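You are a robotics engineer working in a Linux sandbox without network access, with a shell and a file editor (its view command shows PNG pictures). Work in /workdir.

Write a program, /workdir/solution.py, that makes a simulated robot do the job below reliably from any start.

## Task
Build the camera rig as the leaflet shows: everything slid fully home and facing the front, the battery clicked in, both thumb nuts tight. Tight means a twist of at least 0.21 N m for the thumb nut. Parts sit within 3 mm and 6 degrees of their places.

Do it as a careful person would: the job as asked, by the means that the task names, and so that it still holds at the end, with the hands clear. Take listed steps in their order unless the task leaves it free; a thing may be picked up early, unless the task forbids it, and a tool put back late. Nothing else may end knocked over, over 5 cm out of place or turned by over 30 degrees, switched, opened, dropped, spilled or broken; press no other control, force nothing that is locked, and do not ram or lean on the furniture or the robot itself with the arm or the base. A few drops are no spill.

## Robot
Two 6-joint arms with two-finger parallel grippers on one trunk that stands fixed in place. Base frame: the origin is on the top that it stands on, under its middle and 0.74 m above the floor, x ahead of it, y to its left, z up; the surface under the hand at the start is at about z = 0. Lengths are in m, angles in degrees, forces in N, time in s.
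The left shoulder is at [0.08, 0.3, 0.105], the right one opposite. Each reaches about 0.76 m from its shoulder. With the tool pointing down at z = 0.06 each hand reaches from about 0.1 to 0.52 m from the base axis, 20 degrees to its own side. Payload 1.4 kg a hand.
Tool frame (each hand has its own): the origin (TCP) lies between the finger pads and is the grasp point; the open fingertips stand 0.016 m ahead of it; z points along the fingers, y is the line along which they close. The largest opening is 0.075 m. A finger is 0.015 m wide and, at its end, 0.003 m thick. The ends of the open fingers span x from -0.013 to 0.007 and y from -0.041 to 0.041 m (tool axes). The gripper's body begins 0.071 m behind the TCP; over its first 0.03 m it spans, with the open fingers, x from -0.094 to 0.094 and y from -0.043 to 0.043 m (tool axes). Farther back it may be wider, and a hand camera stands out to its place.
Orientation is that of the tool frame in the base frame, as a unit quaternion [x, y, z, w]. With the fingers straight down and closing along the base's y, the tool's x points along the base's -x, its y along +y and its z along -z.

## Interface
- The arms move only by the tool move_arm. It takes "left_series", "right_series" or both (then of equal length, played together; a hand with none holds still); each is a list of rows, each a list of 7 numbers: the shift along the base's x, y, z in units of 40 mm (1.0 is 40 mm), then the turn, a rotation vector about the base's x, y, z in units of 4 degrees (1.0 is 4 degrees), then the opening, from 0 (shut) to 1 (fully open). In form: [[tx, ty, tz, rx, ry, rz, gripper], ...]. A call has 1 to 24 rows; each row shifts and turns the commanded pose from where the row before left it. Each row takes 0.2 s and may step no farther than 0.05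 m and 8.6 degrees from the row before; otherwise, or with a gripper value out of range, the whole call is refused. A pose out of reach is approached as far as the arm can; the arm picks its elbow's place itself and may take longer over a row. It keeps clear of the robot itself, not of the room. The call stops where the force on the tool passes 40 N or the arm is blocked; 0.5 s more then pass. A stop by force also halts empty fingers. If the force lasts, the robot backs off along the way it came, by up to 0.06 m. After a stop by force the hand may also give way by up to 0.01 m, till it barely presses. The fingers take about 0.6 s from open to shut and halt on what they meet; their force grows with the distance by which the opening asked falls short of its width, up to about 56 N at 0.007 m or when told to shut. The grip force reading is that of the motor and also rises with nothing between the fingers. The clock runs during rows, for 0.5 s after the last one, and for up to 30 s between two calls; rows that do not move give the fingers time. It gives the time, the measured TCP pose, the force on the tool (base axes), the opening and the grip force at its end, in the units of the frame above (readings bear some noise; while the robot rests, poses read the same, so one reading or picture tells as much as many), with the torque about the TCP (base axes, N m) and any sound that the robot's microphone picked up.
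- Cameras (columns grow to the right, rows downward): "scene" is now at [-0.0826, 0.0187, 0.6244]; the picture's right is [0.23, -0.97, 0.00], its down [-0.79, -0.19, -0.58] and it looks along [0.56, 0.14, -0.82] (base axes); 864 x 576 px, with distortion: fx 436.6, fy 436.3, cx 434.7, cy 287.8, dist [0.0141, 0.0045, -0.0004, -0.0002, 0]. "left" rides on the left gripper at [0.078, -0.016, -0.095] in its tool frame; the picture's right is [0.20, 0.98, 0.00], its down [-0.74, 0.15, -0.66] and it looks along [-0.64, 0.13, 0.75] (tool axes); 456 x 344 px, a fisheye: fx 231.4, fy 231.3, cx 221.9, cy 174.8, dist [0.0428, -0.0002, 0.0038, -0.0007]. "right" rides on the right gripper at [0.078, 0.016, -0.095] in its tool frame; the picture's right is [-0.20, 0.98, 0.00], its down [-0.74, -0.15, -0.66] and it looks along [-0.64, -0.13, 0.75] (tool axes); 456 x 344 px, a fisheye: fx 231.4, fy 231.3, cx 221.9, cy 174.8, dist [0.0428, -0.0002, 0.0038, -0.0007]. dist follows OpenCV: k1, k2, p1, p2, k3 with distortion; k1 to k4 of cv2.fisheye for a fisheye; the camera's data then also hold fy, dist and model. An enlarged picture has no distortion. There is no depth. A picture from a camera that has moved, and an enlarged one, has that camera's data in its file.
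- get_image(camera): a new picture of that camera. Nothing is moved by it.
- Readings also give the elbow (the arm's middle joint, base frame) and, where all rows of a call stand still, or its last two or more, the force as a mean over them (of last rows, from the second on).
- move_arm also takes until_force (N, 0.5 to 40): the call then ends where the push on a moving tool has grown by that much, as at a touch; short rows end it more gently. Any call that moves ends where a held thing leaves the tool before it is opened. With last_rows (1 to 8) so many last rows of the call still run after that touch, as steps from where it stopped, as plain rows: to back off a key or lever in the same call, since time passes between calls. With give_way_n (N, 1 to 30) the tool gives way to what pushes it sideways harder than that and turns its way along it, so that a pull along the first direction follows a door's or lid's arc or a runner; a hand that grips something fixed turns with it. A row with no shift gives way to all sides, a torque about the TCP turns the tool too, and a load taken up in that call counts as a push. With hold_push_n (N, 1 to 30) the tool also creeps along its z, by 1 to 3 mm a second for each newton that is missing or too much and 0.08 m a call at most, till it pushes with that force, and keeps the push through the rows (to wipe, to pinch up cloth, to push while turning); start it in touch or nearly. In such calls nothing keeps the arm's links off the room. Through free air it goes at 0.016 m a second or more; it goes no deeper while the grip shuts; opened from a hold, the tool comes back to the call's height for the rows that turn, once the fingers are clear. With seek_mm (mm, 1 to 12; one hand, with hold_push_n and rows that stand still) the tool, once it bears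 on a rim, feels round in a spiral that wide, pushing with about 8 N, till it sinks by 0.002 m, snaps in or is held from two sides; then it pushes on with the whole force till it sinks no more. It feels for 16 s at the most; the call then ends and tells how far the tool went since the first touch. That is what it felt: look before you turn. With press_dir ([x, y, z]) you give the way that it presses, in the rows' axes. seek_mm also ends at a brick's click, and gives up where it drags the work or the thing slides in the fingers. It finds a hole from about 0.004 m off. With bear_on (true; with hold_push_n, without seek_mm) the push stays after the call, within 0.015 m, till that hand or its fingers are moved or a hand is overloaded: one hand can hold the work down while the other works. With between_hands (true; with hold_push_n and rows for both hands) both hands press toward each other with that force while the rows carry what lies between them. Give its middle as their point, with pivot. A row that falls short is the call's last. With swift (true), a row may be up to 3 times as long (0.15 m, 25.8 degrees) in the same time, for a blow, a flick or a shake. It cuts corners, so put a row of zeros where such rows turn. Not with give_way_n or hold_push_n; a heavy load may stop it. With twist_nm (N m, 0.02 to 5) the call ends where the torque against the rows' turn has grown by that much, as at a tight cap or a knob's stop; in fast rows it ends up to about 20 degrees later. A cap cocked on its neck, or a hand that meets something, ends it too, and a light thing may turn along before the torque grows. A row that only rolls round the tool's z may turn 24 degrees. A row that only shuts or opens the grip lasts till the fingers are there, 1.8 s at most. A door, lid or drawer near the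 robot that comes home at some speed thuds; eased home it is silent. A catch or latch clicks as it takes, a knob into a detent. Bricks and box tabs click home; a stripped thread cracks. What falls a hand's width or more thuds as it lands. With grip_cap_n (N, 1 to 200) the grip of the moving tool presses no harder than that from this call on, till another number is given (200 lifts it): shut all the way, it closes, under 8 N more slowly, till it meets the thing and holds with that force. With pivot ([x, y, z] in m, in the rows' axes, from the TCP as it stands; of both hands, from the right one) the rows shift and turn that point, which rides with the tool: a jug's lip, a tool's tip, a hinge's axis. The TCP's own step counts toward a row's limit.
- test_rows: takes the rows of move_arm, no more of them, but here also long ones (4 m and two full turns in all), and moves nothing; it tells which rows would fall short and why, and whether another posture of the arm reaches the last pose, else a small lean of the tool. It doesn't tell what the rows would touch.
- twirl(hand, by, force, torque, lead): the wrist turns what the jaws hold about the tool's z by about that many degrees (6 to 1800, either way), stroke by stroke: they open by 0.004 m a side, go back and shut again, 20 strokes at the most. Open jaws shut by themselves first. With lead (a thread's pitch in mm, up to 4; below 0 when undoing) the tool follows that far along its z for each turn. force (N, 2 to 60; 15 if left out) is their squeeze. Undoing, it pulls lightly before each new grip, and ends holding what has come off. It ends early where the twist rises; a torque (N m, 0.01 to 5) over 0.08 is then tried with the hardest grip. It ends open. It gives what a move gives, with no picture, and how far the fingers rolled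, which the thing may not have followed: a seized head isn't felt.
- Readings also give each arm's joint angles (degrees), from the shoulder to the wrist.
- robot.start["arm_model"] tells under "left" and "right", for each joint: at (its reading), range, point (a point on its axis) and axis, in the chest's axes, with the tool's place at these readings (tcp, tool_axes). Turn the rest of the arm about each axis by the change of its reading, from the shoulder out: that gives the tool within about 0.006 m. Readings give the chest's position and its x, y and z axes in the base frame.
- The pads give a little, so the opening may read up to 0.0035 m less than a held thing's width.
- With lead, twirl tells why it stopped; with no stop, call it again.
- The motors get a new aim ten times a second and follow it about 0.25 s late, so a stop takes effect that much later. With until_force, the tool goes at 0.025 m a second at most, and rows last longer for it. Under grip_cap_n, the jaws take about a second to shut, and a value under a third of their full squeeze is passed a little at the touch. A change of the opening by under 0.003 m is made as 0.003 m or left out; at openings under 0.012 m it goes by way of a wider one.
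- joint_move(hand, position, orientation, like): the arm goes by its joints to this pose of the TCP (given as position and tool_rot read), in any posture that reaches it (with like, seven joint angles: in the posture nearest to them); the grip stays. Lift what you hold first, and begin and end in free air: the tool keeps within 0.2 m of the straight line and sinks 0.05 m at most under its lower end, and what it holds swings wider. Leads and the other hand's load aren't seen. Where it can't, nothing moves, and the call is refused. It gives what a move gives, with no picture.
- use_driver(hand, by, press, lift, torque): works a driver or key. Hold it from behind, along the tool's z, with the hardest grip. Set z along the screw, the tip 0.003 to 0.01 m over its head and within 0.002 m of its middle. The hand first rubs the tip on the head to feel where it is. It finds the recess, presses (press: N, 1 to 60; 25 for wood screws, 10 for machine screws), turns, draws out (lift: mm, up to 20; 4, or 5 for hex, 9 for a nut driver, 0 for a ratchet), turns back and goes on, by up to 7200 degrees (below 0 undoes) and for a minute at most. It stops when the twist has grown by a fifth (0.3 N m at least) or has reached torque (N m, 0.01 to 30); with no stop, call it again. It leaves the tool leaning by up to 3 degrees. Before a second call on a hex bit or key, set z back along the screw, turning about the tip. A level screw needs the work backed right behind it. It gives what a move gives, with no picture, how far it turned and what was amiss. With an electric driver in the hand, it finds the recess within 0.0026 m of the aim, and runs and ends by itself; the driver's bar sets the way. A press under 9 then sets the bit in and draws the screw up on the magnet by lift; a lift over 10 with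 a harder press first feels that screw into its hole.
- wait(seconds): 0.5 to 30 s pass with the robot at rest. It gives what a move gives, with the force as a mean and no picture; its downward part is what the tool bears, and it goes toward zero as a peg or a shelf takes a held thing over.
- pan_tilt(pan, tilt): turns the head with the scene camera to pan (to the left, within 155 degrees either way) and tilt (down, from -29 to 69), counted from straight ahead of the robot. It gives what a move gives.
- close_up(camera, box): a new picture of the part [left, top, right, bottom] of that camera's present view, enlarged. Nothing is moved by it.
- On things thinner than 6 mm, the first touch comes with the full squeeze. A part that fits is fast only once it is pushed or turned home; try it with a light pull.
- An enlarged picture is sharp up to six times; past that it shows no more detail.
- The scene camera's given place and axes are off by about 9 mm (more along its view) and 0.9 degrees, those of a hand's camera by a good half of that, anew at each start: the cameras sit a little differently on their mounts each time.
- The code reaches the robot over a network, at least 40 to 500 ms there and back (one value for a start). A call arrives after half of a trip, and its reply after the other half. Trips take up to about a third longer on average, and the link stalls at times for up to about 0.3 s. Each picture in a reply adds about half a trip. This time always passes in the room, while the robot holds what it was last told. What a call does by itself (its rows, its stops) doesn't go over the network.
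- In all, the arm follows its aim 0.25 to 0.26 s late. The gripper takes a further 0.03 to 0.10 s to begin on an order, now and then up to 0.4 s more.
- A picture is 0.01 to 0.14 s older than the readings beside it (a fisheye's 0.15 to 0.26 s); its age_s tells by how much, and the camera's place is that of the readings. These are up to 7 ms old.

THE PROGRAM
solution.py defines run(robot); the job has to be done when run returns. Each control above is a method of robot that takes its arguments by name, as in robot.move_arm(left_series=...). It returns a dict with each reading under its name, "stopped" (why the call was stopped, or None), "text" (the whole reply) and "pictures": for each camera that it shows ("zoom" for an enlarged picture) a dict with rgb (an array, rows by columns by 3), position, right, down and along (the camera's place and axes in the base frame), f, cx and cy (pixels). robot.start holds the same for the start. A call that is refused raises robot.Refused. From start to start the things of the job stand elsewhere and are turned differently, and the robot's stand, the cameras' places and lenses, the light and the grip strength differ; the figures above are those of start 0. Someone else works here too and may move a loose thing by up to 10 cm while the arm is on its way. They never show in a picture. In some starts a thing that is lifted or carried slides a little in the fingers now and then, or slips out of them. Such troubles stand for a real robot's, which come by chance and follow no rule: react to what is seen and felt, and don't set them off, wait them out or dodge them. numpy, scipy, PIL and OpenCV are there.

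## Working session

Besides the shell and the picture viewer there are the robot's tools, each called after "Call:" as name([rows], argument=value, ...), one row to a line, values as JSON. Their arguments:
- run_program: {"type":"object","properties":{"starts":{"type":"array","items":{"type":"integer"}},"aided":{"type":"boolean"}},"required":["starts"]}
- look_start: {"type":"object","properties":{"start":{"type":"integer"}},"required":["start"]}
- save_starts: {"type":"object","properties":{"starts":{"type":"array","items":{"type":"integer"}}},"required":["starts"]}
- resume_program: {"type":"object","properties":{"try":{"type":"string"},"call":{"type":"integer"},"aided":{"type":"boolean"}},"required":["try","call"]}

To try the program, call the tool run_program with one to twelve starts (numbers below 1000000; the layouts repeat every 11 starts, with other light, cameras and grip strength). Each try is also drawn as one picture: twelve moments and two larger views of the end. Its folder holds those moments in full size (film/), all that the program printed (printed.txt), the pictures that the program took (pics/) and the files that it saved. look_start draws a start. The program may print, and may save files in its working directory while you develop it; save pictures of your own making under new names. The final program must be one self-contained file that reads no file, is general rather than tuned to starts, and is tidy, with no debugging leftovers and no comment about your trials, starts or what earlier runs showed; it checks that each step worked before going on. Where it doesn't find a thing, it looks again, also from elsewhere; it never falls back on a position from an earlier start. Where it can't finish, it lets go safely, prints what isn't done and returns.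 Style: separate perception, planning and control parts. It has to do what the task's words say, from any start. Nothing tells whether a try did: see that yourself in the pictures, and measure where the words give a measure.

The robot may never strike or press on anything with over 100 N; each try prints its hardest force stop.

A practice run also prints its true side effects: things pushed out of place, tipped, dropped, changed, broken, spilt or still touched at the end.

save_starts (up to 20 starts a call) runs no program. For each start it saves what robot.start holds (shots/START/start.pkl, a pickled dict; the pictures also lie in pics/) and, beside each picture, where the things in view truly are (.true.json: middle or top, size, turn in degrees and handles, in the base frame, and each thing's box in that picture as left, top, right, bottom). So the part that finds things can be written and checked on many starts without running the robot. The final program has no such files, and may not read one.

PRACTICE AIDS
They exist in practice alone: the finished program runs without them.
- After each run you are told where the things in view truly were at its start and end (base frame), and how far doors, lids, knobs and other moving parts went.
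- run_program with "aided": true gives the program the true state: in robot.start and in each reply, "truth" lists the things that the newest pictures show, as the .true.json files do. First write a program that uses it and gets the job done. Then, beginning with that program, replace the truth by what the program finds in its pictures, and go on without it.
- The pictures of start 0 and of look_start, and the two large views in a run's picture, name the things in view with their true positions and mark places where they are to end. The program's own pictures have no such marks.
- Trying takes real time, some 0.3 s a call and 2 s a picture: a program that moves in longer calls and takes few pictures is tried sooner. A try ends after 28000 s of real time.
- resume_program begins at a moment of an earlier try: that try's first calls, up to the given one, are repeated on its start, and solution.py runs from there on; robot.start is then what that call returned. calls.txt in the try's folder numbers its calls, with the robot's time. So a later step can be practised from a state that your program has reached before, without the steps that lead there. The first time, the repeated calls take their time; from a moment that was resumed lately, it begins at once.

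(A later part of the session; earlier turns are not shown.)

```bash
cd /workdir; wc -l src/*.py; cat src/a_geometry.py src/b_solids.py src/c_models.py
```

```text
   212 src/a_geometry.py
   259 src/b_solids.py
   118 src/c_models.py
   247 src/d_vision.py
   142 src/d_wsearch.py
   227 src/e_belief.py
   289 src/f_world.py
   254 src/f_xfinder.py
   146 src/g_paths.py
   539 src/h_grasps.py
    54 src/h_looks.py
   254 src/i_control.py
   137 src/i_scout.py
   621 src/j_skills.py
   115 src/k_job.py
  3614 total
"""Builds the camera rig of the leaflet with a two-armed robot."""
import contextlib
import itertools
import math
from typing import NamedTuple

import cv2
import numpy as np
from scipy import ndimage, optimize
from scipy.spatial import ConvexHull
from scipy.spatial.transform import Rotation

# =====================================================================================
# Geometry and kinematics
# =====================================================================================

MM = 1e-3
DEG = math.pi / 180
X, Y, Z = np.eye(3)
HANDS = ("left", "right")


def unit(v):
    v = np.asarray(v, float)
    return v / (np.linalg.norm(v, axis=-1, keepdims=True) + 1e-12)


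def rot(vector):
    """Rotation matrix of a rotation vector."""
    return cv2.Rodrigues(np.asarray(vector, float).reshape(3, 1))[0]


def rotvec(matrix):
    return Rotation.from_matrix(matrix).as_rotvec()


def pose(position=(0, 0, 0), rotation=None):
    T = np.eye(4)
    T[:3, 3] = position
    if rotation is not None:
        T[:3, :3] = rotation
    return T


def shift(x=0.0, y=0.0, z=0.0):
    return pose((x, y, z))


def turn(axis, angle):
    return pose(rotation=rot(np.asarray(axis, float) * angle))


def flat_pose(x, y, yaw, z=0.0):
    return pose((x, y, z), rot(Z * yaw))


def yaw_of(T):
    return math.atan2(T[1, 0], T[0, 0])


def inv(T):
    return pose(-T[:3, :3].T @ T[:3, 3], T[:3, :3].T)


def apply(T, points):
    return np.asarray(points, float) @ T[:3, :3].T + T[:3, 3]


def twist_pose(twist):
    """Pose of a small motion given as shift and rotation vector."""
    return pose(twist[:3], rot(twist[3:]))


def pose_twist(T):
    return np.concatenate([T[:3, 3], rotvec(T[:3, :3])])


def pose_gap(A, B):
    """Distance and angle between two poses."""
    return np.linalg.norm(A[:3, 3] - B[:3, 3]), np.linalg.norm(rotvec(A[:3, :3].T @ B[:3, :3]))


def blend(A, B, share):
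    return pose(A[:3, 3] + share * (B[:3, 3] - A[:3, 3]),
                rot(share * rotvec(B[:3, :3] @ A[:3, :3].T)) @ A[:3, :3])


def wrap(angle):
    return (angle + math.pi) % (2 * math.pi) - math.pi


def spread_of(shift_mm, turn_deg):
    """Standard deviations of a twist; either part is one number or three."""
    return np.concatenate([np.ones(3) * shift_mm * MM, np.ones(3) * turn_deg * DEG])


class Kinematics:
    """One arm. Its joints: swing, shoulder, elbow, wrist pitch, wrist yaw, roll (radians)."""

    UPPER = 0.264
    FORE = (0.245, 0.060)
    WRIST = 0.074
    TOOL = np.array([0.044, 0.0, 0.1663])
    SHOULDER_OUT = 0.02
    SHOULDER_HEIGHT = 0.105
    STRAIGHTEST = 17 * DEG
    STIFFNESS = np.array([80.0, 80, 80, 5, 5, 5])
    LIMB_RADII = np.array([0.05, 0.045, 0.05, 0.04, 0.04, 0.036])

    def __init__(self, hand, model):
        self.sign = -1.0 if hand == "left" else 1.0
        self.base = np.array([model["point"][0][0], model["point"][0][1], 0.0])
        ends = [self.from_reading(end) for end in np.array(model["range"], float).T]
        self.low, self.high = np.minimum(*ends), np.maximum(*ends)
        self.low[2] = max(self.low[2], self.STRAIGHTEST)

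    def from_reading(self, angles):
        a = np.asarray(angles, float)
        return DEG * np.array([self.sign * a[0], a[1], a[3], a[4], self.sign * (90 - a[5]), self.sign * a[6]])

    def measure(self, angles, T):
        """Joint angles that suit both their own readings and that of the tool."""
        q, weights = self.from_reading(angles), 1 / spread_of(0.08, 0.07)
        own, slopes = self.tool(q), self.jacobian(q) * weights[:, None]
        miss = np.concatenate([T[:3, 3] - own[:3, 3], rotvec(T[:3, :3] @ own[:3, :3].T)]) * weights
        return q + np.linalg.solve(slopes.T @ slopes + np.eye(6) / (0.04 * DEG) ** 2, slopes.T @ miss)

    def chain(self, q):
        """Joint points (..., 6, 3), joint axes (..., 6, 3) and tool pose (..., 4, 4)."""
        q = np.asarray(q, float)
        c, s = np.cos(q[..., 0]), np.sin(q[..., 0])
        out = np.stack([c, s, 0 * c], -1)
        side = np.stack([-s, c, 0 * c], -1)
        up = np.zeros_like(out) + Z

        def pitched(angle):
            return np.sin(angle)[..., None] * out + np.cos(angle)[..., None] * up

        def mix(angle, a, b):
            return np.cos(angle)[..., None] * a + np.sin(angle)[..., None] * b

        fore = q[..., 1] + q[..., 2]
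        hand = fore + q[..., 3]
        base = np.zeros_like(out) + self.base
        shoulder = base + self.SHOULDER_OUT * out + self.SHOULDER_HEIGHT * up
        elbow = shoulder + self.UPPER * pitched(q[..., 1])
        wrist = elbow + self.FORE[0] * pitched(fore) + self.FORE[1] * pitched(fore - math.pi / 2)
        ahead, over = pitched(hand), pitched(hand - math.pi / 2)
        centre = wrist + self.WRIST * ahead
        z = mix(q[..., 4], ahead, side)
        across = mix(q[..., 4], side, -ahead)
        x, y = mix(q[..., 5], -over, across), mix(q[..., 5], across, over)
        T = np.zeros(q.shape[:-1] + (4, 4))
        T[..., :3, 0], T[..., :3, 1], T[..., :3, 2] = x, y, z
        T[..., :3, 3] = centre + self.TOOL[0] * x + self.TOOL[2] * z
        T[..., 3, 3] = 1
        return (np.stack([base, shoulder, elbow, wrist, centre, centre], -2),
                np.stack([up, side, side, side, over, z], -2), T)

    def tool(self, q):
        return self.chain(q)[2]

    def outreach(self, q):
        """How far out from the swing's axis the wrist is; close to it, a pose does not tell the swing."""
        points, axes, _ = self.chain(q)
        return (np.cross(axes[..., 1, :], Z) * (points[..., 4, :] - self.base)).sum(-1)

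    def limbs(self, q):
        """The links as rods: their ends (..., 6, 2, 3). LIMB_RADII holds their radii."""
        points, axes, _ = self.chain(q)
        base, shoulder, elbow, wrist, centre = np.moveaxis(points[..., :5, :], -2, 0)
        length, rise = self.FORE
        across = (rise * (wrist - elbow) + length * np.cross(wrist - elbow, axes[..., 2, :])) / (length ** 2 + rise ** 2)
        crank, housing = elbow + rise * across, centre + 0.06 * axes[..., 4, :]
        ends = (base, shoulder), (shoulder, elbow), (elbow, crank), (crank, wrist), (wrist, housing), (housing, centre)
        return np.stack([np.stack(pair, -2) for pair in ends], -3)

    def jacobian(self, q):
        """Shift of the TCP and turn of the tool, in base axes, per radian of each joint."""
        points, axes, T = self.chain(q)
        return np.vstack([np.cross(axes, T[:3, 3] - points).T, axes.T])

    def solve(self, T):
        """Joint angles for tool poses (..., 4, 4), and how far (radians) they stay inside their ranges."""
        x, z = T[..., :3, 0], T[..., :3, 2]
        centre = T[..., :3, 3] - self.TOOL[0] * x - self.TOOL[2] * z - self.base
        swing = np.arctan2(centre[..., 1], centre[..., 0])
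        out = np.stack([np.cos(swing), np.sin(swing), 0 * swing], -1)
        side = np.stack([-np.sin(swing), np.cos(swing), 0 * swing], -1)
        yaw = np.arcsin(np.clip((z * side).sum(-1), -1, 1))
        hand = (np.arctan2((z * out).sum(-1), z[..., 2]) + math.pi / 4) % (2 * math.pi) - math.pi / 4
        ahead = np.sin(hand)[..., None] * out + np.cos(hand)[..., None] * Z
        over = np.cross(ahead, side)
        roll = np.arctan2((x * np.cross(over, z)).sum(-1), -(x * over).sum(-1))
        wrist = centre - self.WRIST * ahead
        r, h = (wrist * out).sum(-1) - self.SHOULDER_OUT, wrist[..., 2] - self.SHOULDER_HEIGHT
        fore, crank = math.hypot(*self.FORE), math.atan2(self.FORE[1], self.FORE[0])
        cosine = (r * r + h * h - self.UPPER ** 2 - fore ** 2) / (2 * self.UPPER * fore)
        bend = np.arccos(np.clip(cosine, -1, 1))
        shoulder = np.arctan2(r, h) - np.arctan2(fore * np.sin(bend), self.UPPER + fore * np.cos(bend))
        elbow = bend + crank
        q = np.stack([swing, shoulder, elbow, wrap(hand - shoulder - elbow), yaw, roll], -1)
        room = np.minimum(q - self.low, self.high - q).min(-1)
        return q, np.minimum(room, np.where(cosine < 1, bend / 2.5, 1 - cosine))

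    def nearest(self, T, q):
        """Joint angles near q, within their ranges, that reach a pose's place and come closest to its turn."""
        def miss(angles):
            return pose_twist(inv(T) @ self.tool(angles)) * [1, 1, 1, 0.04, 0.04, 0.04]

        low, high = self.low + 2 * DEG, self.high - 2 * DEG
        return optimize.least_squares(miss, np.clip(q, low, high), bounds=(low, high), xtol=1e-4).x


# =====================================================================================
# Solids: the shapes that the parts are modelled from
# =====================================================================================

class Block:
    """The convex hull of some corners (mm), with a colour and rounded edges."""

    def __init__(self, corners, colour, bevel=0.4, drawn=True):
        self.corners = np.asarray(corners, float) * MM
        self.colour, self.bevel, self.drawn = colour, bevel * MM, drawn
        planes = ConvexHull(self.corners).equations
        self.planes = planes[np.unique(planes.round(5) + 0.0, axis=0, return_index=True)[1]]

    def distance(self, points):
        return (points @ self.planes[:, :3].T + self.planes[:, 3]).max(-1)

    def edges(self, step):
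        """Points on the edges with their tangents and the normals of both faces."""
        on = np.abs(self.corners @ self.planes[:, :3].T + self.planes[:, 3]) < 1e-6
        for a, b in itertools.combinations(range(len(self.planes)), 2):
            ends = self.corners[on[:, a] & on[:, b]]
            if len(ends) < 2 or self.planes[a, :3] @ self.planes[b, :3] > 0.95:
                continue
            tangent = unit(np.cross(self.planes[a, :3], self.planes[b, :3]))
            first, last = ends[np.argmin(ends @ tangent)], ends[np.argmax(ends @ tangent)]
            count = max(1, int(np.linalg.norm(last - first) / step + 0.01))
            points = first + ((np.arange(count) + 0.5) / count)[:, None] * (last - first)
            yield points, tangent, self.planes[a, :3], self.planes[b, :3]

    def faces(self, step):
        spans = [np.arange(a, b + step, step) for a, b in zip(self.corners.min(0), self.corners.max(0))]
        grid = np.stack(np.meshgrid(*spans), -1).reshape(-1, 3)
        for plane in self.planes:
            height = grid @ plane[:3] + plane[3]
            points = (grid - height[:, None] * plane[:3])[np.abs(height) < 0.55 * step]
            yield points[self.distance(points) < 1e-6]


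class Drum:
    """A cylinder or tube (mm) between two points on its axis."""

    def __init__(self, start, end, radius, colour, bore=0.0, bevel=0.4, drawn=True):
        self.start, self.end = np.asarray(start, float) * MM, np.asarray(end, float) * MM
        self.radius, self.bore, self.bevel = radius * MM, bore * MM, bevel * MM
        self.colour, self.drawn = colour, drawn
        self.axis, self.length = unit(self.end - self.start), np.linalg.norm(self.end - self.start)
        self.u = unit(np.cross(self.axis, X if abs(self.axis[0]) < 0.9 else Y))
        self.v = np.cross(self.axis, self.u)
        ring = self.ring(12)[0] * self.radius * 1.03
        self.corners = np.vstack([self.start + ring, self.end + ring])

    def ring(self, count):
        angle = (np.arange(count)[:, None] + 0.5) * 2 * math.pi / count
        return np.cos(angle) * self.u + np.sin(angle) * self.v, np.cos(angle) * self.v - np.sin(angle) * self.u

    def distance(self, points):
        along = (points - self.start) @ self.axis
        radial = np.linalg.norm(points - self.start - along[..., None] * self.axis, axis=-1)
        beyond, aside = np.maximum(-along, along - self.length), radial - self.radius
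        return np.where((beyond > 0) & (aside > 0), np.hypot(beyond, aside), np.maximum(beyond, aside))

    def edges(self, step):
        for radius, outward in ((self.radius, 1), (self.bore, -1)):
            if radius > 0:
                normals, tangents = self.ring(max(10, int(2 * math.pi * radius / step)))
                yield self.start + radius * normals, tangents, outward * normals, -self.axis
                yield self.end + radius * normals, tangents, outward * normals, self.axis

    def faces(self, step):
        for along in np.arange(step, self.length, step):
            yield self.start + along * self.axis + self.radius * self.ring(int(7 * self.radius / step) + 3)[0]
        for radius, end in itertools.product(np.arange(self.bore, self.radius, step), (self.start, self.end)):
            yield end + radius * self.ring(int(7 * radius / step) + 1)[0]

    def flanks(self, eye, step):
        """Points on the outlines that the round side shows to an eye, and their tangents."""
        toward = eye - self.start
        toward = toward - (toward @ self.axis) * self.axis
        share = self.radius / np.linalg.norm(toward)
        if share >= 1:
            return np.zeros((0, 3)), np.zeros((0, 3))
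        toward = unit(toward)
        sides = share * toward + np.outer([-1, 1], math.sqrt(1 - share ** 2) * np.cross(self.axis, toward))
        count = max(1, int(self.length / step + 0.01))
        line = self.start + ((np.arange(count) + 0.5) / count * self.length)[:, None] * self.axis
        return np.tile(line, (2, 1)) + self.radius * np.repeat(sides, count, 0), np.tile(self.axis, (2 * count, 1))

    def cast(self, eye, rays):
        """Distances to the first hits of rays from one eye, and the normals there."""
        o = eye - self.start
        oa, ra = o @ self.axis, rays @ self.axis
        op, rp = o - oa * self.axis, rays - ra[:, None] * self.axis
        a, b = (rp * rp).sum(1) + 1e-12, rp @ op
        ra = np.where(np.abs(ra) < 1e-9, 1e-9, ra)
        ends = np.stack([-oa / ra, (self.length - oa) / ra])

        def crossing(radius):
            square = b * b - a * (op @ op - radius ** 2)
            root = np.sqrt(np.maximum(square, 0))
            return np.where(square > 0, (-b - root) / a, np.inf), (-b + root) / a

        enter, leave = crossing(self.radius)
        on_end = ends.min(0) > enter
        t, leave = np.maximum(enter, ends.min(0)), np.minimum(leave, ends.max(0))
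        sign = np.ones(len(rays))
        if self.bore > 0:
            hole_in, hole_out = crossing(self.bore)
            inside = (t > hole_in) & (t < hole_out)
            t, on_end, sign = np.where(inside, hole_out, t), on_end & ~inside, np.where(inside, -1, 1)
        hit = (t < leave) & (t > 0)
        radial = sign[:, None] * unit(op + np.where(hit, t, 0)[:, None] * rp)
        return np.where(hit, t, np.inf), np.where(on_end[:, None], -np.sign(ra)[:, None] * self.axis, radial)


class Ball(Drum):
< truncated lines 347-351 >
...f.start + self.end) / 2
        self.shape = np.array([self.radius * self.u, self.radius * self.v, self.length / 2 * self.axis])
        self.to_sphere = np.linalg.inv(self.shape)

    def edges(self, step):
        return ()

    def flanks(self, eye, step):
        eye = (eye - self.middle) @ self.to_sphere
        normals, tangents = Drum(0 * eye, eye, 1, None).ring(int(2 * math.pi * self.radius / step))
        points = eye / (eye @ eye) + math.sqrt(max(0.0, 1 - 1 / (eye @ eye))) * normals
        return self.middle + points @ self.shape, unit(tangents @ self.shape)

    def cast(self, eye, rays):
        eye, rays = (eye - self.middle) @ self.to_sphere, rays @ self.to_sphere
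        a, b = (rays * rays).sum(1), rays @ eye
        square = b * b - a * (eye @ eye - 1)
        t = (-b - np.sqrt(np.maximum(square, 0))) / a
        return np.where((square > 0) & (t > 0), t, np.inf), unit((eye + t[:, None] * rays) @ self.to_sphere.T)


def box(x, y, z, colour, bevel=0.4, drawn=True):
    """A block from its spans in mm; a single number stands for plus and minus that much."""
    spans = [(-s, s) if np.isscalar(s) else s for s in (x, y, z)]
    return Block(list(itertools.product(*spans)), colour, bevel, drawn)


def slab(outline, z, colour, bevel=0.4, drawn=True):
    """An upright prism on a convex outline."""
    return Block([(x, y, h) for x, y in outline for h in z], colour, bevel, drawn)


class Model:
    """A rigid thing made of solids."""

    STEP = 1.5 * MM

    def __init__(self, solids):
        self.blocks = [s for s in solids if isinstance(s, Block)]
        self.drums = [s for s in solids if isinstance(s, Drum)]
        self.solids = self.blocks + self.drums
        self.colours = np.array([s.colour for s in self.solids], float)
        self.corners = np.vstack([s.corners for s in self.solids])
        self.low, self.high = self.corners.min(0), self.corners.max(0)
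        self.centre = (self.low + self.high) / 2
        self.radius = np.linalg.norm(self.corners - self.centre, axis=1).max()
        self.planes = np.zeros((max([len(b.planes) for b in self.blocks] + [1]), len(self.blocks), 4), np.float32)
        for i, block in enumerate(self.blocks):
            self.planes[:, i] = np.resize(block.planes, (len(self.planes), 4))
        self._creases, self._skins = None, {}

    def distance(self, points):
        """A lower bound of the distance of points from the model; negative inside."""
        found = [drum.distance(points) for drum in self.drums]
        if self.blocks:
            heights = self.planes[..., :3] @ points.T.astype(np.float32) + self.planes[..., 3:]
            found.append(heights.max(0).min(0))
        return np.maximum(np.min(found, axis=0), self.box_distance(points))

    def box_distance(self, points):
        outside = np.abs(points - self.centre) - (self.high - self.low) / 2
        return np.linalg.norm(np.maximum(outside, 0), axis=-1) + np.minimum(outside.max(-1), 0)

    def skin(self, step):
        """Points all over the surface, about a step apart, in compact groups of 16."""
        if step not in self._skins:
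            points = np.vstack([block.corners for block in self.blocks]
                               + [edge[0] for solid in self.solids for edge in solid.edges(step)]
                               + [face for solid in self.solids for face in solid.faces(step)])
            points = points[self.distance(points) > -0.1 * MM]
            todo, groups = [points[np.unique(np.floor(points / (0.8 * step)), axis=0, return_index=True)[1]]], []
            while todo:
                group = todo.pop()
                if len(group) <= 16:
                    groups.append(np.resize(group, (16, 3)))
                else:
                    order = np.argsort(group[:, np.ptp(group, axis=0).argmax()])
                    todo += np.split(group[order], [16 * ((len(group) + 15) // 32)])
            self._skins[step] = np.array(groups)
        return self._skins[step]

    def creases(self):
        if self._creases is None:
            rows = [np.zeros((0, 13))]
            for solid in self.solids:
                for points, *vectors in solid.edges(self.STEP) if solid.drawn else ():
                    rows.append(np.hstack([points] + [np.broadcast_to(v, points.shape) for v in vectors]
                                          + [np.full((len(points), 1), solid.bevel)]))
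            self._creases = np.vstack(rows)
        return self._creases

    def outline(self, eye):
        """Points where an eye may see an edge: on the sharp shape, on the rounded one, and their tangents."""
        rows = self.creases()
        points, tangents, one, two, bevel = rows[:, :3], rows[:, 3:6], rows[:, 6:9], rows[:, 9:12], rows[:, 12:]
        sight = eye - points
        sees_one, sees_two = (sight * one).sum(1) > 0, (sight * two).sum(1) > 0
        middle = unit(one + two)
        grazing = unit(np.cross(tangents, sight))
        grazing *= np.sign((grazing * middle).sum(1))[:, None]
        core = points - bevel * middle / np.maximum((middle * one).sum(1), 0.5)[:, None]
        rounded = core + bevel * np.where((sees_one & sees_two)[:, None], middle, grazing)
        keep = sees_one | sees_two
        found = [(points[keep], rounded[keep], tangents[keep])]
        for drum in self.drums:
            if drum.drawn:
                flank, along = drum.flanks(eye, self.STEP)
                found.append((flank, flank, along))
        return [np.vstack(column) for column in zip(*found)]

    def cast(self, eye, rays):
        """First hits of rays from one eye: distances, normals and the solids' numbers."""
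        t, normals, which = np.full(len(rays), np.inf), np.zeros((len(rays), 3)), np.zeros(len(rays), int)
        toward = self.centre - eye
        near = np.flatnonzero(toward @ toward - np.maximum(rays @ toward, 0) ** 2 < self.radius ** 2)
        if not len(near):
            return t, normals, which
        rays, every = rays[near], np.arange(len(near))
        if self.blocks:
            slope = self.planes[..., :3] @ rays.T.astype(np.float32)
            slope[np.abs(slope) < 1e-9] = 1e-9
            cross = -(self.planes[..., :3] @ eye + self.planes[..., 3]).astype(np.float32)[..., None] / slope
            entering = np.where(slope < 0, cross, -np.inf)
            enter, leave = entering.max(0), np.where(slope > 0, cross, np.inf).min(0)
            enter[(enter >= leave) | (enter <= 0)] = np.inf
            block = enter.argmin(0)
            t[near], which[near] = enter[block, every], block
            normals[near] = self.planes[entering[:, block, every].argmax(0), block, :3]
        for i, drum in enumerate(self.drums):
            toward = (drum.start + drum.end) / 2 - eye
            close = toward @ toward - (rays @ toward) ** 2 < drum.radius ** 2 + drum.length ** 2 / 4
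            if close.any():
                hit, normal = drum.cast(eye, rays[close])
                first = hit < t[near[close]] + 1e-5
                index = near[close][first & np.isfinite(hit)]
                first &= np.isfinite(hit)
                t[index], normals[index], which[index] = hit[first], normal[first], len(self.blocks) + i
        return t, normals, which


# =====================================================================================
# The things of the job. Lengths in mm; x is to the right, -y the front, z = 0 the foot
# =====================================================================================

TABLE_COLOUR = (205, 200, 200)
DARK, SLATE, GREY, WHITE = (62, 62, 64), (100, 100, 104), (175, 172, 175), (215, 215, 220)
RED, GREEN, BLUE, ORANGE = (215, 70, 62), (75, 190, 110), (105, 150, 210), (235, 160, 65)
WOOD, BRASS, PINE, STEEL = (190, 115, 65), (185, 145, 45), (205, 155, 95), (120, 117, 115)
SIDES = (-1, 1)


def span(side, a, b):
    return sorted((side * a, side * b))


def shoe(x, z, half, gap, slot, front, stop, back, height, lip):
    """A red slide-in shoe that is open to the front."""
    solids = [box((x - half, x + half), (stop, back), (z, z + height), RED)]
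    for side in SIDES:
        rail = ((half, front), (half, stop), (gap, stop), (gap, front + 3.5), (gap + 3.5, front))
        solids += [slab([(x + side * a, b) for a, b in rail], (z + lip, z + height), RED),
                   box(sorted((x + side * slot, x + side * half)), (front, stop), (z, z + lip), RED)]
    return solids


def shoe_foot(y):
    """The foot and locking wheel under the light and the microphone."""
    outline = [(i * a, y + j * b) for a, b in ((10, 8.5), (8, 10.5)) for i in SIDES for j in SIDES]
    return [slab(outline, (0, 3.3), GREY, 0.3), Drum((0, y, 3.3), (0, y, 9), 5.5, DARK, drawn=False),
            Drum((0, y, 9), (0, y, 14), 11, DARK, drawn=False)]


def make_models():
    """Each thing's shape; the undrawn solids hide and collide but give no edges."""
    stand = [box(90, 65, (0, 11.5), DARK, 1.5), box(125, (-15.5, 32.1), (31, 40), GREY, 0.7),
             box(28.2, (-63.3, -15.5), (31, 40), GREY, 0.7), Drum((0, 5, 11), (0, 5, 31), 16, DARK, drawn=False),
             *shoe(0, 40, 27.6, 15.7, 20.5, -16.5, 27.2, 32.1, 8.2, 4.5),
             *[Drum((side * 105, 5, 40), (side * 105, 5, 164), 4, GREY, bevel=0.7) for side in SIDES]]
    bar = [box(125, (-5, 27), (0, 12), GREY, 0.5)]
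    for side in SIDES:
        bar += [box(span(side, 29.5, 60.5), (-27, -5), (0, 12), GREY, 0.5),
                Drum((side * 105, 11, -0.02), (side * 105, 11, 12.02), 4.7, STEEL, bevel=0),
                *shoe(side * 45, 12, 15.5, 6.7, 11.5, 0, 22.3, 26.2, 6.2, 4)]
    camera = [box(50, (-4, 36), (10, 42), DARK, 1), box((-50, 10.5), (-4, 36), (42, 69.5), WHITE, 1),
              box((45.1, 50), (-4, 36), (42, 69.5), WHITE, 0.5), box((10.5, 45.1), (-4, 7.6), (42, 69.5), WHITE, 0.5),
              box((10.5, 45.1), (24.3, 36), (42, 69.5), WHITE, 0.5), box(35.5, (36, 36.6), (16, 59.7), DARK, 0),
              Drum((0, -39, 39.5), (0, -22, 39.5), 20, SLATE, bevel=1),
              Drum((0, -22, 39.5), (0, -4, 39.5), 22.1, DARK, bevel=1),
              Drum((-16.3, 22.4, 69.5), (-16.3, 22.4, 71), 9, DARK), Drum((-36.2, 9.7, 69.5), (-36.2, 9.7, 71.3), 4.5, RED),
              box(19.2, (-6, 38), (0, 4.2), DARK, 0.5), box(14, (-4, 36), (4.2, 10), DARK, drawn=False)]
    hood = [*[box(span(side, 24.7, 28), 15, (0, 50), DARK) for side in SIDES],
            box(24.7, 15, (0, 3.3), DARK), box(24.7, 15, (46.7, 50), DARK),
            Drum((0, -1.2, 25), (0, 14.5, 25), 23.5, DARK, bore=20.2)]
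    light = [box(29, (-4.8, 13.5), (16, 59.6), DARK, 1.5), box(23, (-5.1, -4.8), (21, 57), (225, 215, 180), 0),
             box(29, (-13.5, -4.8), (16, 20.3), DARK), *shoe_foot(1.7)]
    for side in SIDES:
        light += [box(span(side, 25.4, 29), (-13.5, -4.8), (20.3, 59), DARK),
                  box(span(side, 21, 25.4), (-13.5, -9.6), (20.3, 59), DARK)]
    microphone = [Drum((0, -42, 34), (0, -1.7, 34), 9.1, GREY, bevel=1), Drum((0, -1.7, 34), (0, 14.5, 34), 13.5, RED, bevel=1),
                  Drum((0, 14.5, 34), (0, 42, 34), 10.2, SLATE, bevel=1), box(5, (1, 11), (14, 22), RED, drawn=False),
                  *shoe_foot(5.8)]
    holder = [box(36, 20, (0, 4.2), PINE, 0.7)]
    for side in SIDES:
        holder += [box(36, span(side, 2.6, 12), (4.2, 22), PINE, 0.7), box(span(side, 26, 36), 2.6, (4.2, 22), PINE, 0.7)]
    plates = []
    for side in SIDES:
        outline = ((-35, 300), (35, 300), (35, 205.3), (30, 200.3), (-30, 200.3), (-35, 205.3))
        plates += [slab([(60 + x, side * y) for x, y in outline], (-1, 0.1), STEEL, 0),
                   Drum((60, side * 300, 0), (60, side * 300, 160), 46, STEEL, drawn=False),
                   *[Drum((x, side * y, -1), (x, side * y, 0.11), 2.8, TABLE_COLOUR, bevel=0)
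                     for x in (40, 80) for y in (210, 250)]]
    board = [(x, y + 0.87 * back, z - 0.5 * back) for x in (-210, 210) for y, z in ((-97, 144), (55, 405)) for back in (0, 2)]
    easel = [Block(board, WHITE, 0), box(228, (-111, 113), (131, 138.5), PINE, 1), box(210, (-94, 99), (138.5, 141), GREY, 0),
             *[box(span(side, 209, 220), (-99, 107), (0, 131), PINE, 1) for side in SIDES],
             Block([(x, y, z) for x in (-170, 170) for y, z in ((-88, 141), (52, 385), (99, 141))], GREY, drawn=False)]
    shapes = dict(
        stand=stand, bar=bar, camera=camera, hood=hood, light=light, microphone=microphone, holder=holder,
        plates=plates, easel=easel,
        filled_holder=holder + [box(25, 2.1, (5, 49), ORANGE), box(13, 2.1, (49, 63), ORANGE, 0.7)],
        windshield=[Drum((0, -15, 15.5), (0, 24.5, 15.5), 15.7, BLUE, bore=9.3, bevel=0),
                    Drum((0, 0, 15.5), (0, 26, 15.5), 14.3, BLUE, bore=10.1, bevel=0), Ball((0, -26, 15.5), (0, -4, 15.5), 15.7, BLUE),
                    Drum((0, -26.05, 15.5), (0, -25, 15.5), 1, (10, 15, 25), bevel=0)],
        filter=[box(25, 2.1, (0, 44), ORANGE), box(13, 2.1, (44, 58), ORANGE, 0.7)],
        battery=[box(17, 8, (0, 28.6), DARK, 0.7), box(17, 8, (28.6, 43), GREEN, 1.2)],
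        grip=[Drum((0, 0, 0), (0, 0, 95), 14.5, WOOD, bore=4.8, bevel=1.4)],
        nut=[Drum((0, 0, 6), (0, 0, 15), 14.2, BRASS, bore=4, bevel=1.2), Drum((0, 0, 0), (0, 0, 6), 8.5, BRASS, bore=4)])
    return {name: Model(solids) for name, solids in shapes.items()}


def make_finger(side):
    """A finger in the tool's axes; its tip touches the plane y = 0."""
    def section(z, back, thick):
        front, inner = 7 + 1.5 * (16 - z) / 66, -0.2 + 2.6 * (16 - z) / 66
        return [(x, side * y, z) for x in (front, back) for y in (inner, thick)]

    tip, bend, kink = section(16, -3.5, 3.1), section(2, -18.1, 5.4), section(-11, -28.2, 7.5)
    middle, root, plate = section(-35, -46.9, 17.3), section(-50, -62, 23.4), section(-70, -96, 24)
    return Model([Block(tip + bend + kink, STEEL, 0), Block(kink + middle, STEEL, 0),
                  Block(middle + root, STEEL, drawn=False), Block(section(-50, -96, 24) + plate, STEEL, drawn=False)])


def make_palm(hand):
    """The gripper's body and its camera, in the tool's axes."""
    y = -17 if hand == "left" else 17
    return Model([box((-96, 7), 43, (-91, -62), STEEL, drawn=False), box((-96, -70), 16, (-116, -88), STEEL, drawn=False),
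                  Drum((-44, 0, -88), (-44, 0, -196), 30, STEEL, drawn=False),
                  Drum((-20, y / 2, -120), (80, y, -108), 7, STEEL, drawn=False),
                  Drum((85, y - 15, -106), (85, y + 15, -106), 17, STEEL, drawn=False)])


MODELS = make_models()
FINGERS = [make_finger(side) for side in SIDES]
PALMS = {hand: make_palm(hand) for hand in HANDS}
POLE = Model([Drum((0, 0, 0), (0, 0, 45), 52, STEEL, drawn=False), Drum((0, 0, 0), (0, 0, 560), 28, STEEL, drawn=False)])
MOUNTS = [Model([box((20, 100), span(side, 193, 407), (0, 66), STEEL, drawn=False)]) for side in SIDES]
KEEP_OUT = MOUNTS + [Model([Drum((0, 0, 0), (0, 0, 50), 57, STEEL, drawn=False), Drum((0, 0, 0), (0, 0, 560), 36, STEEL, drawn=False)])]
```

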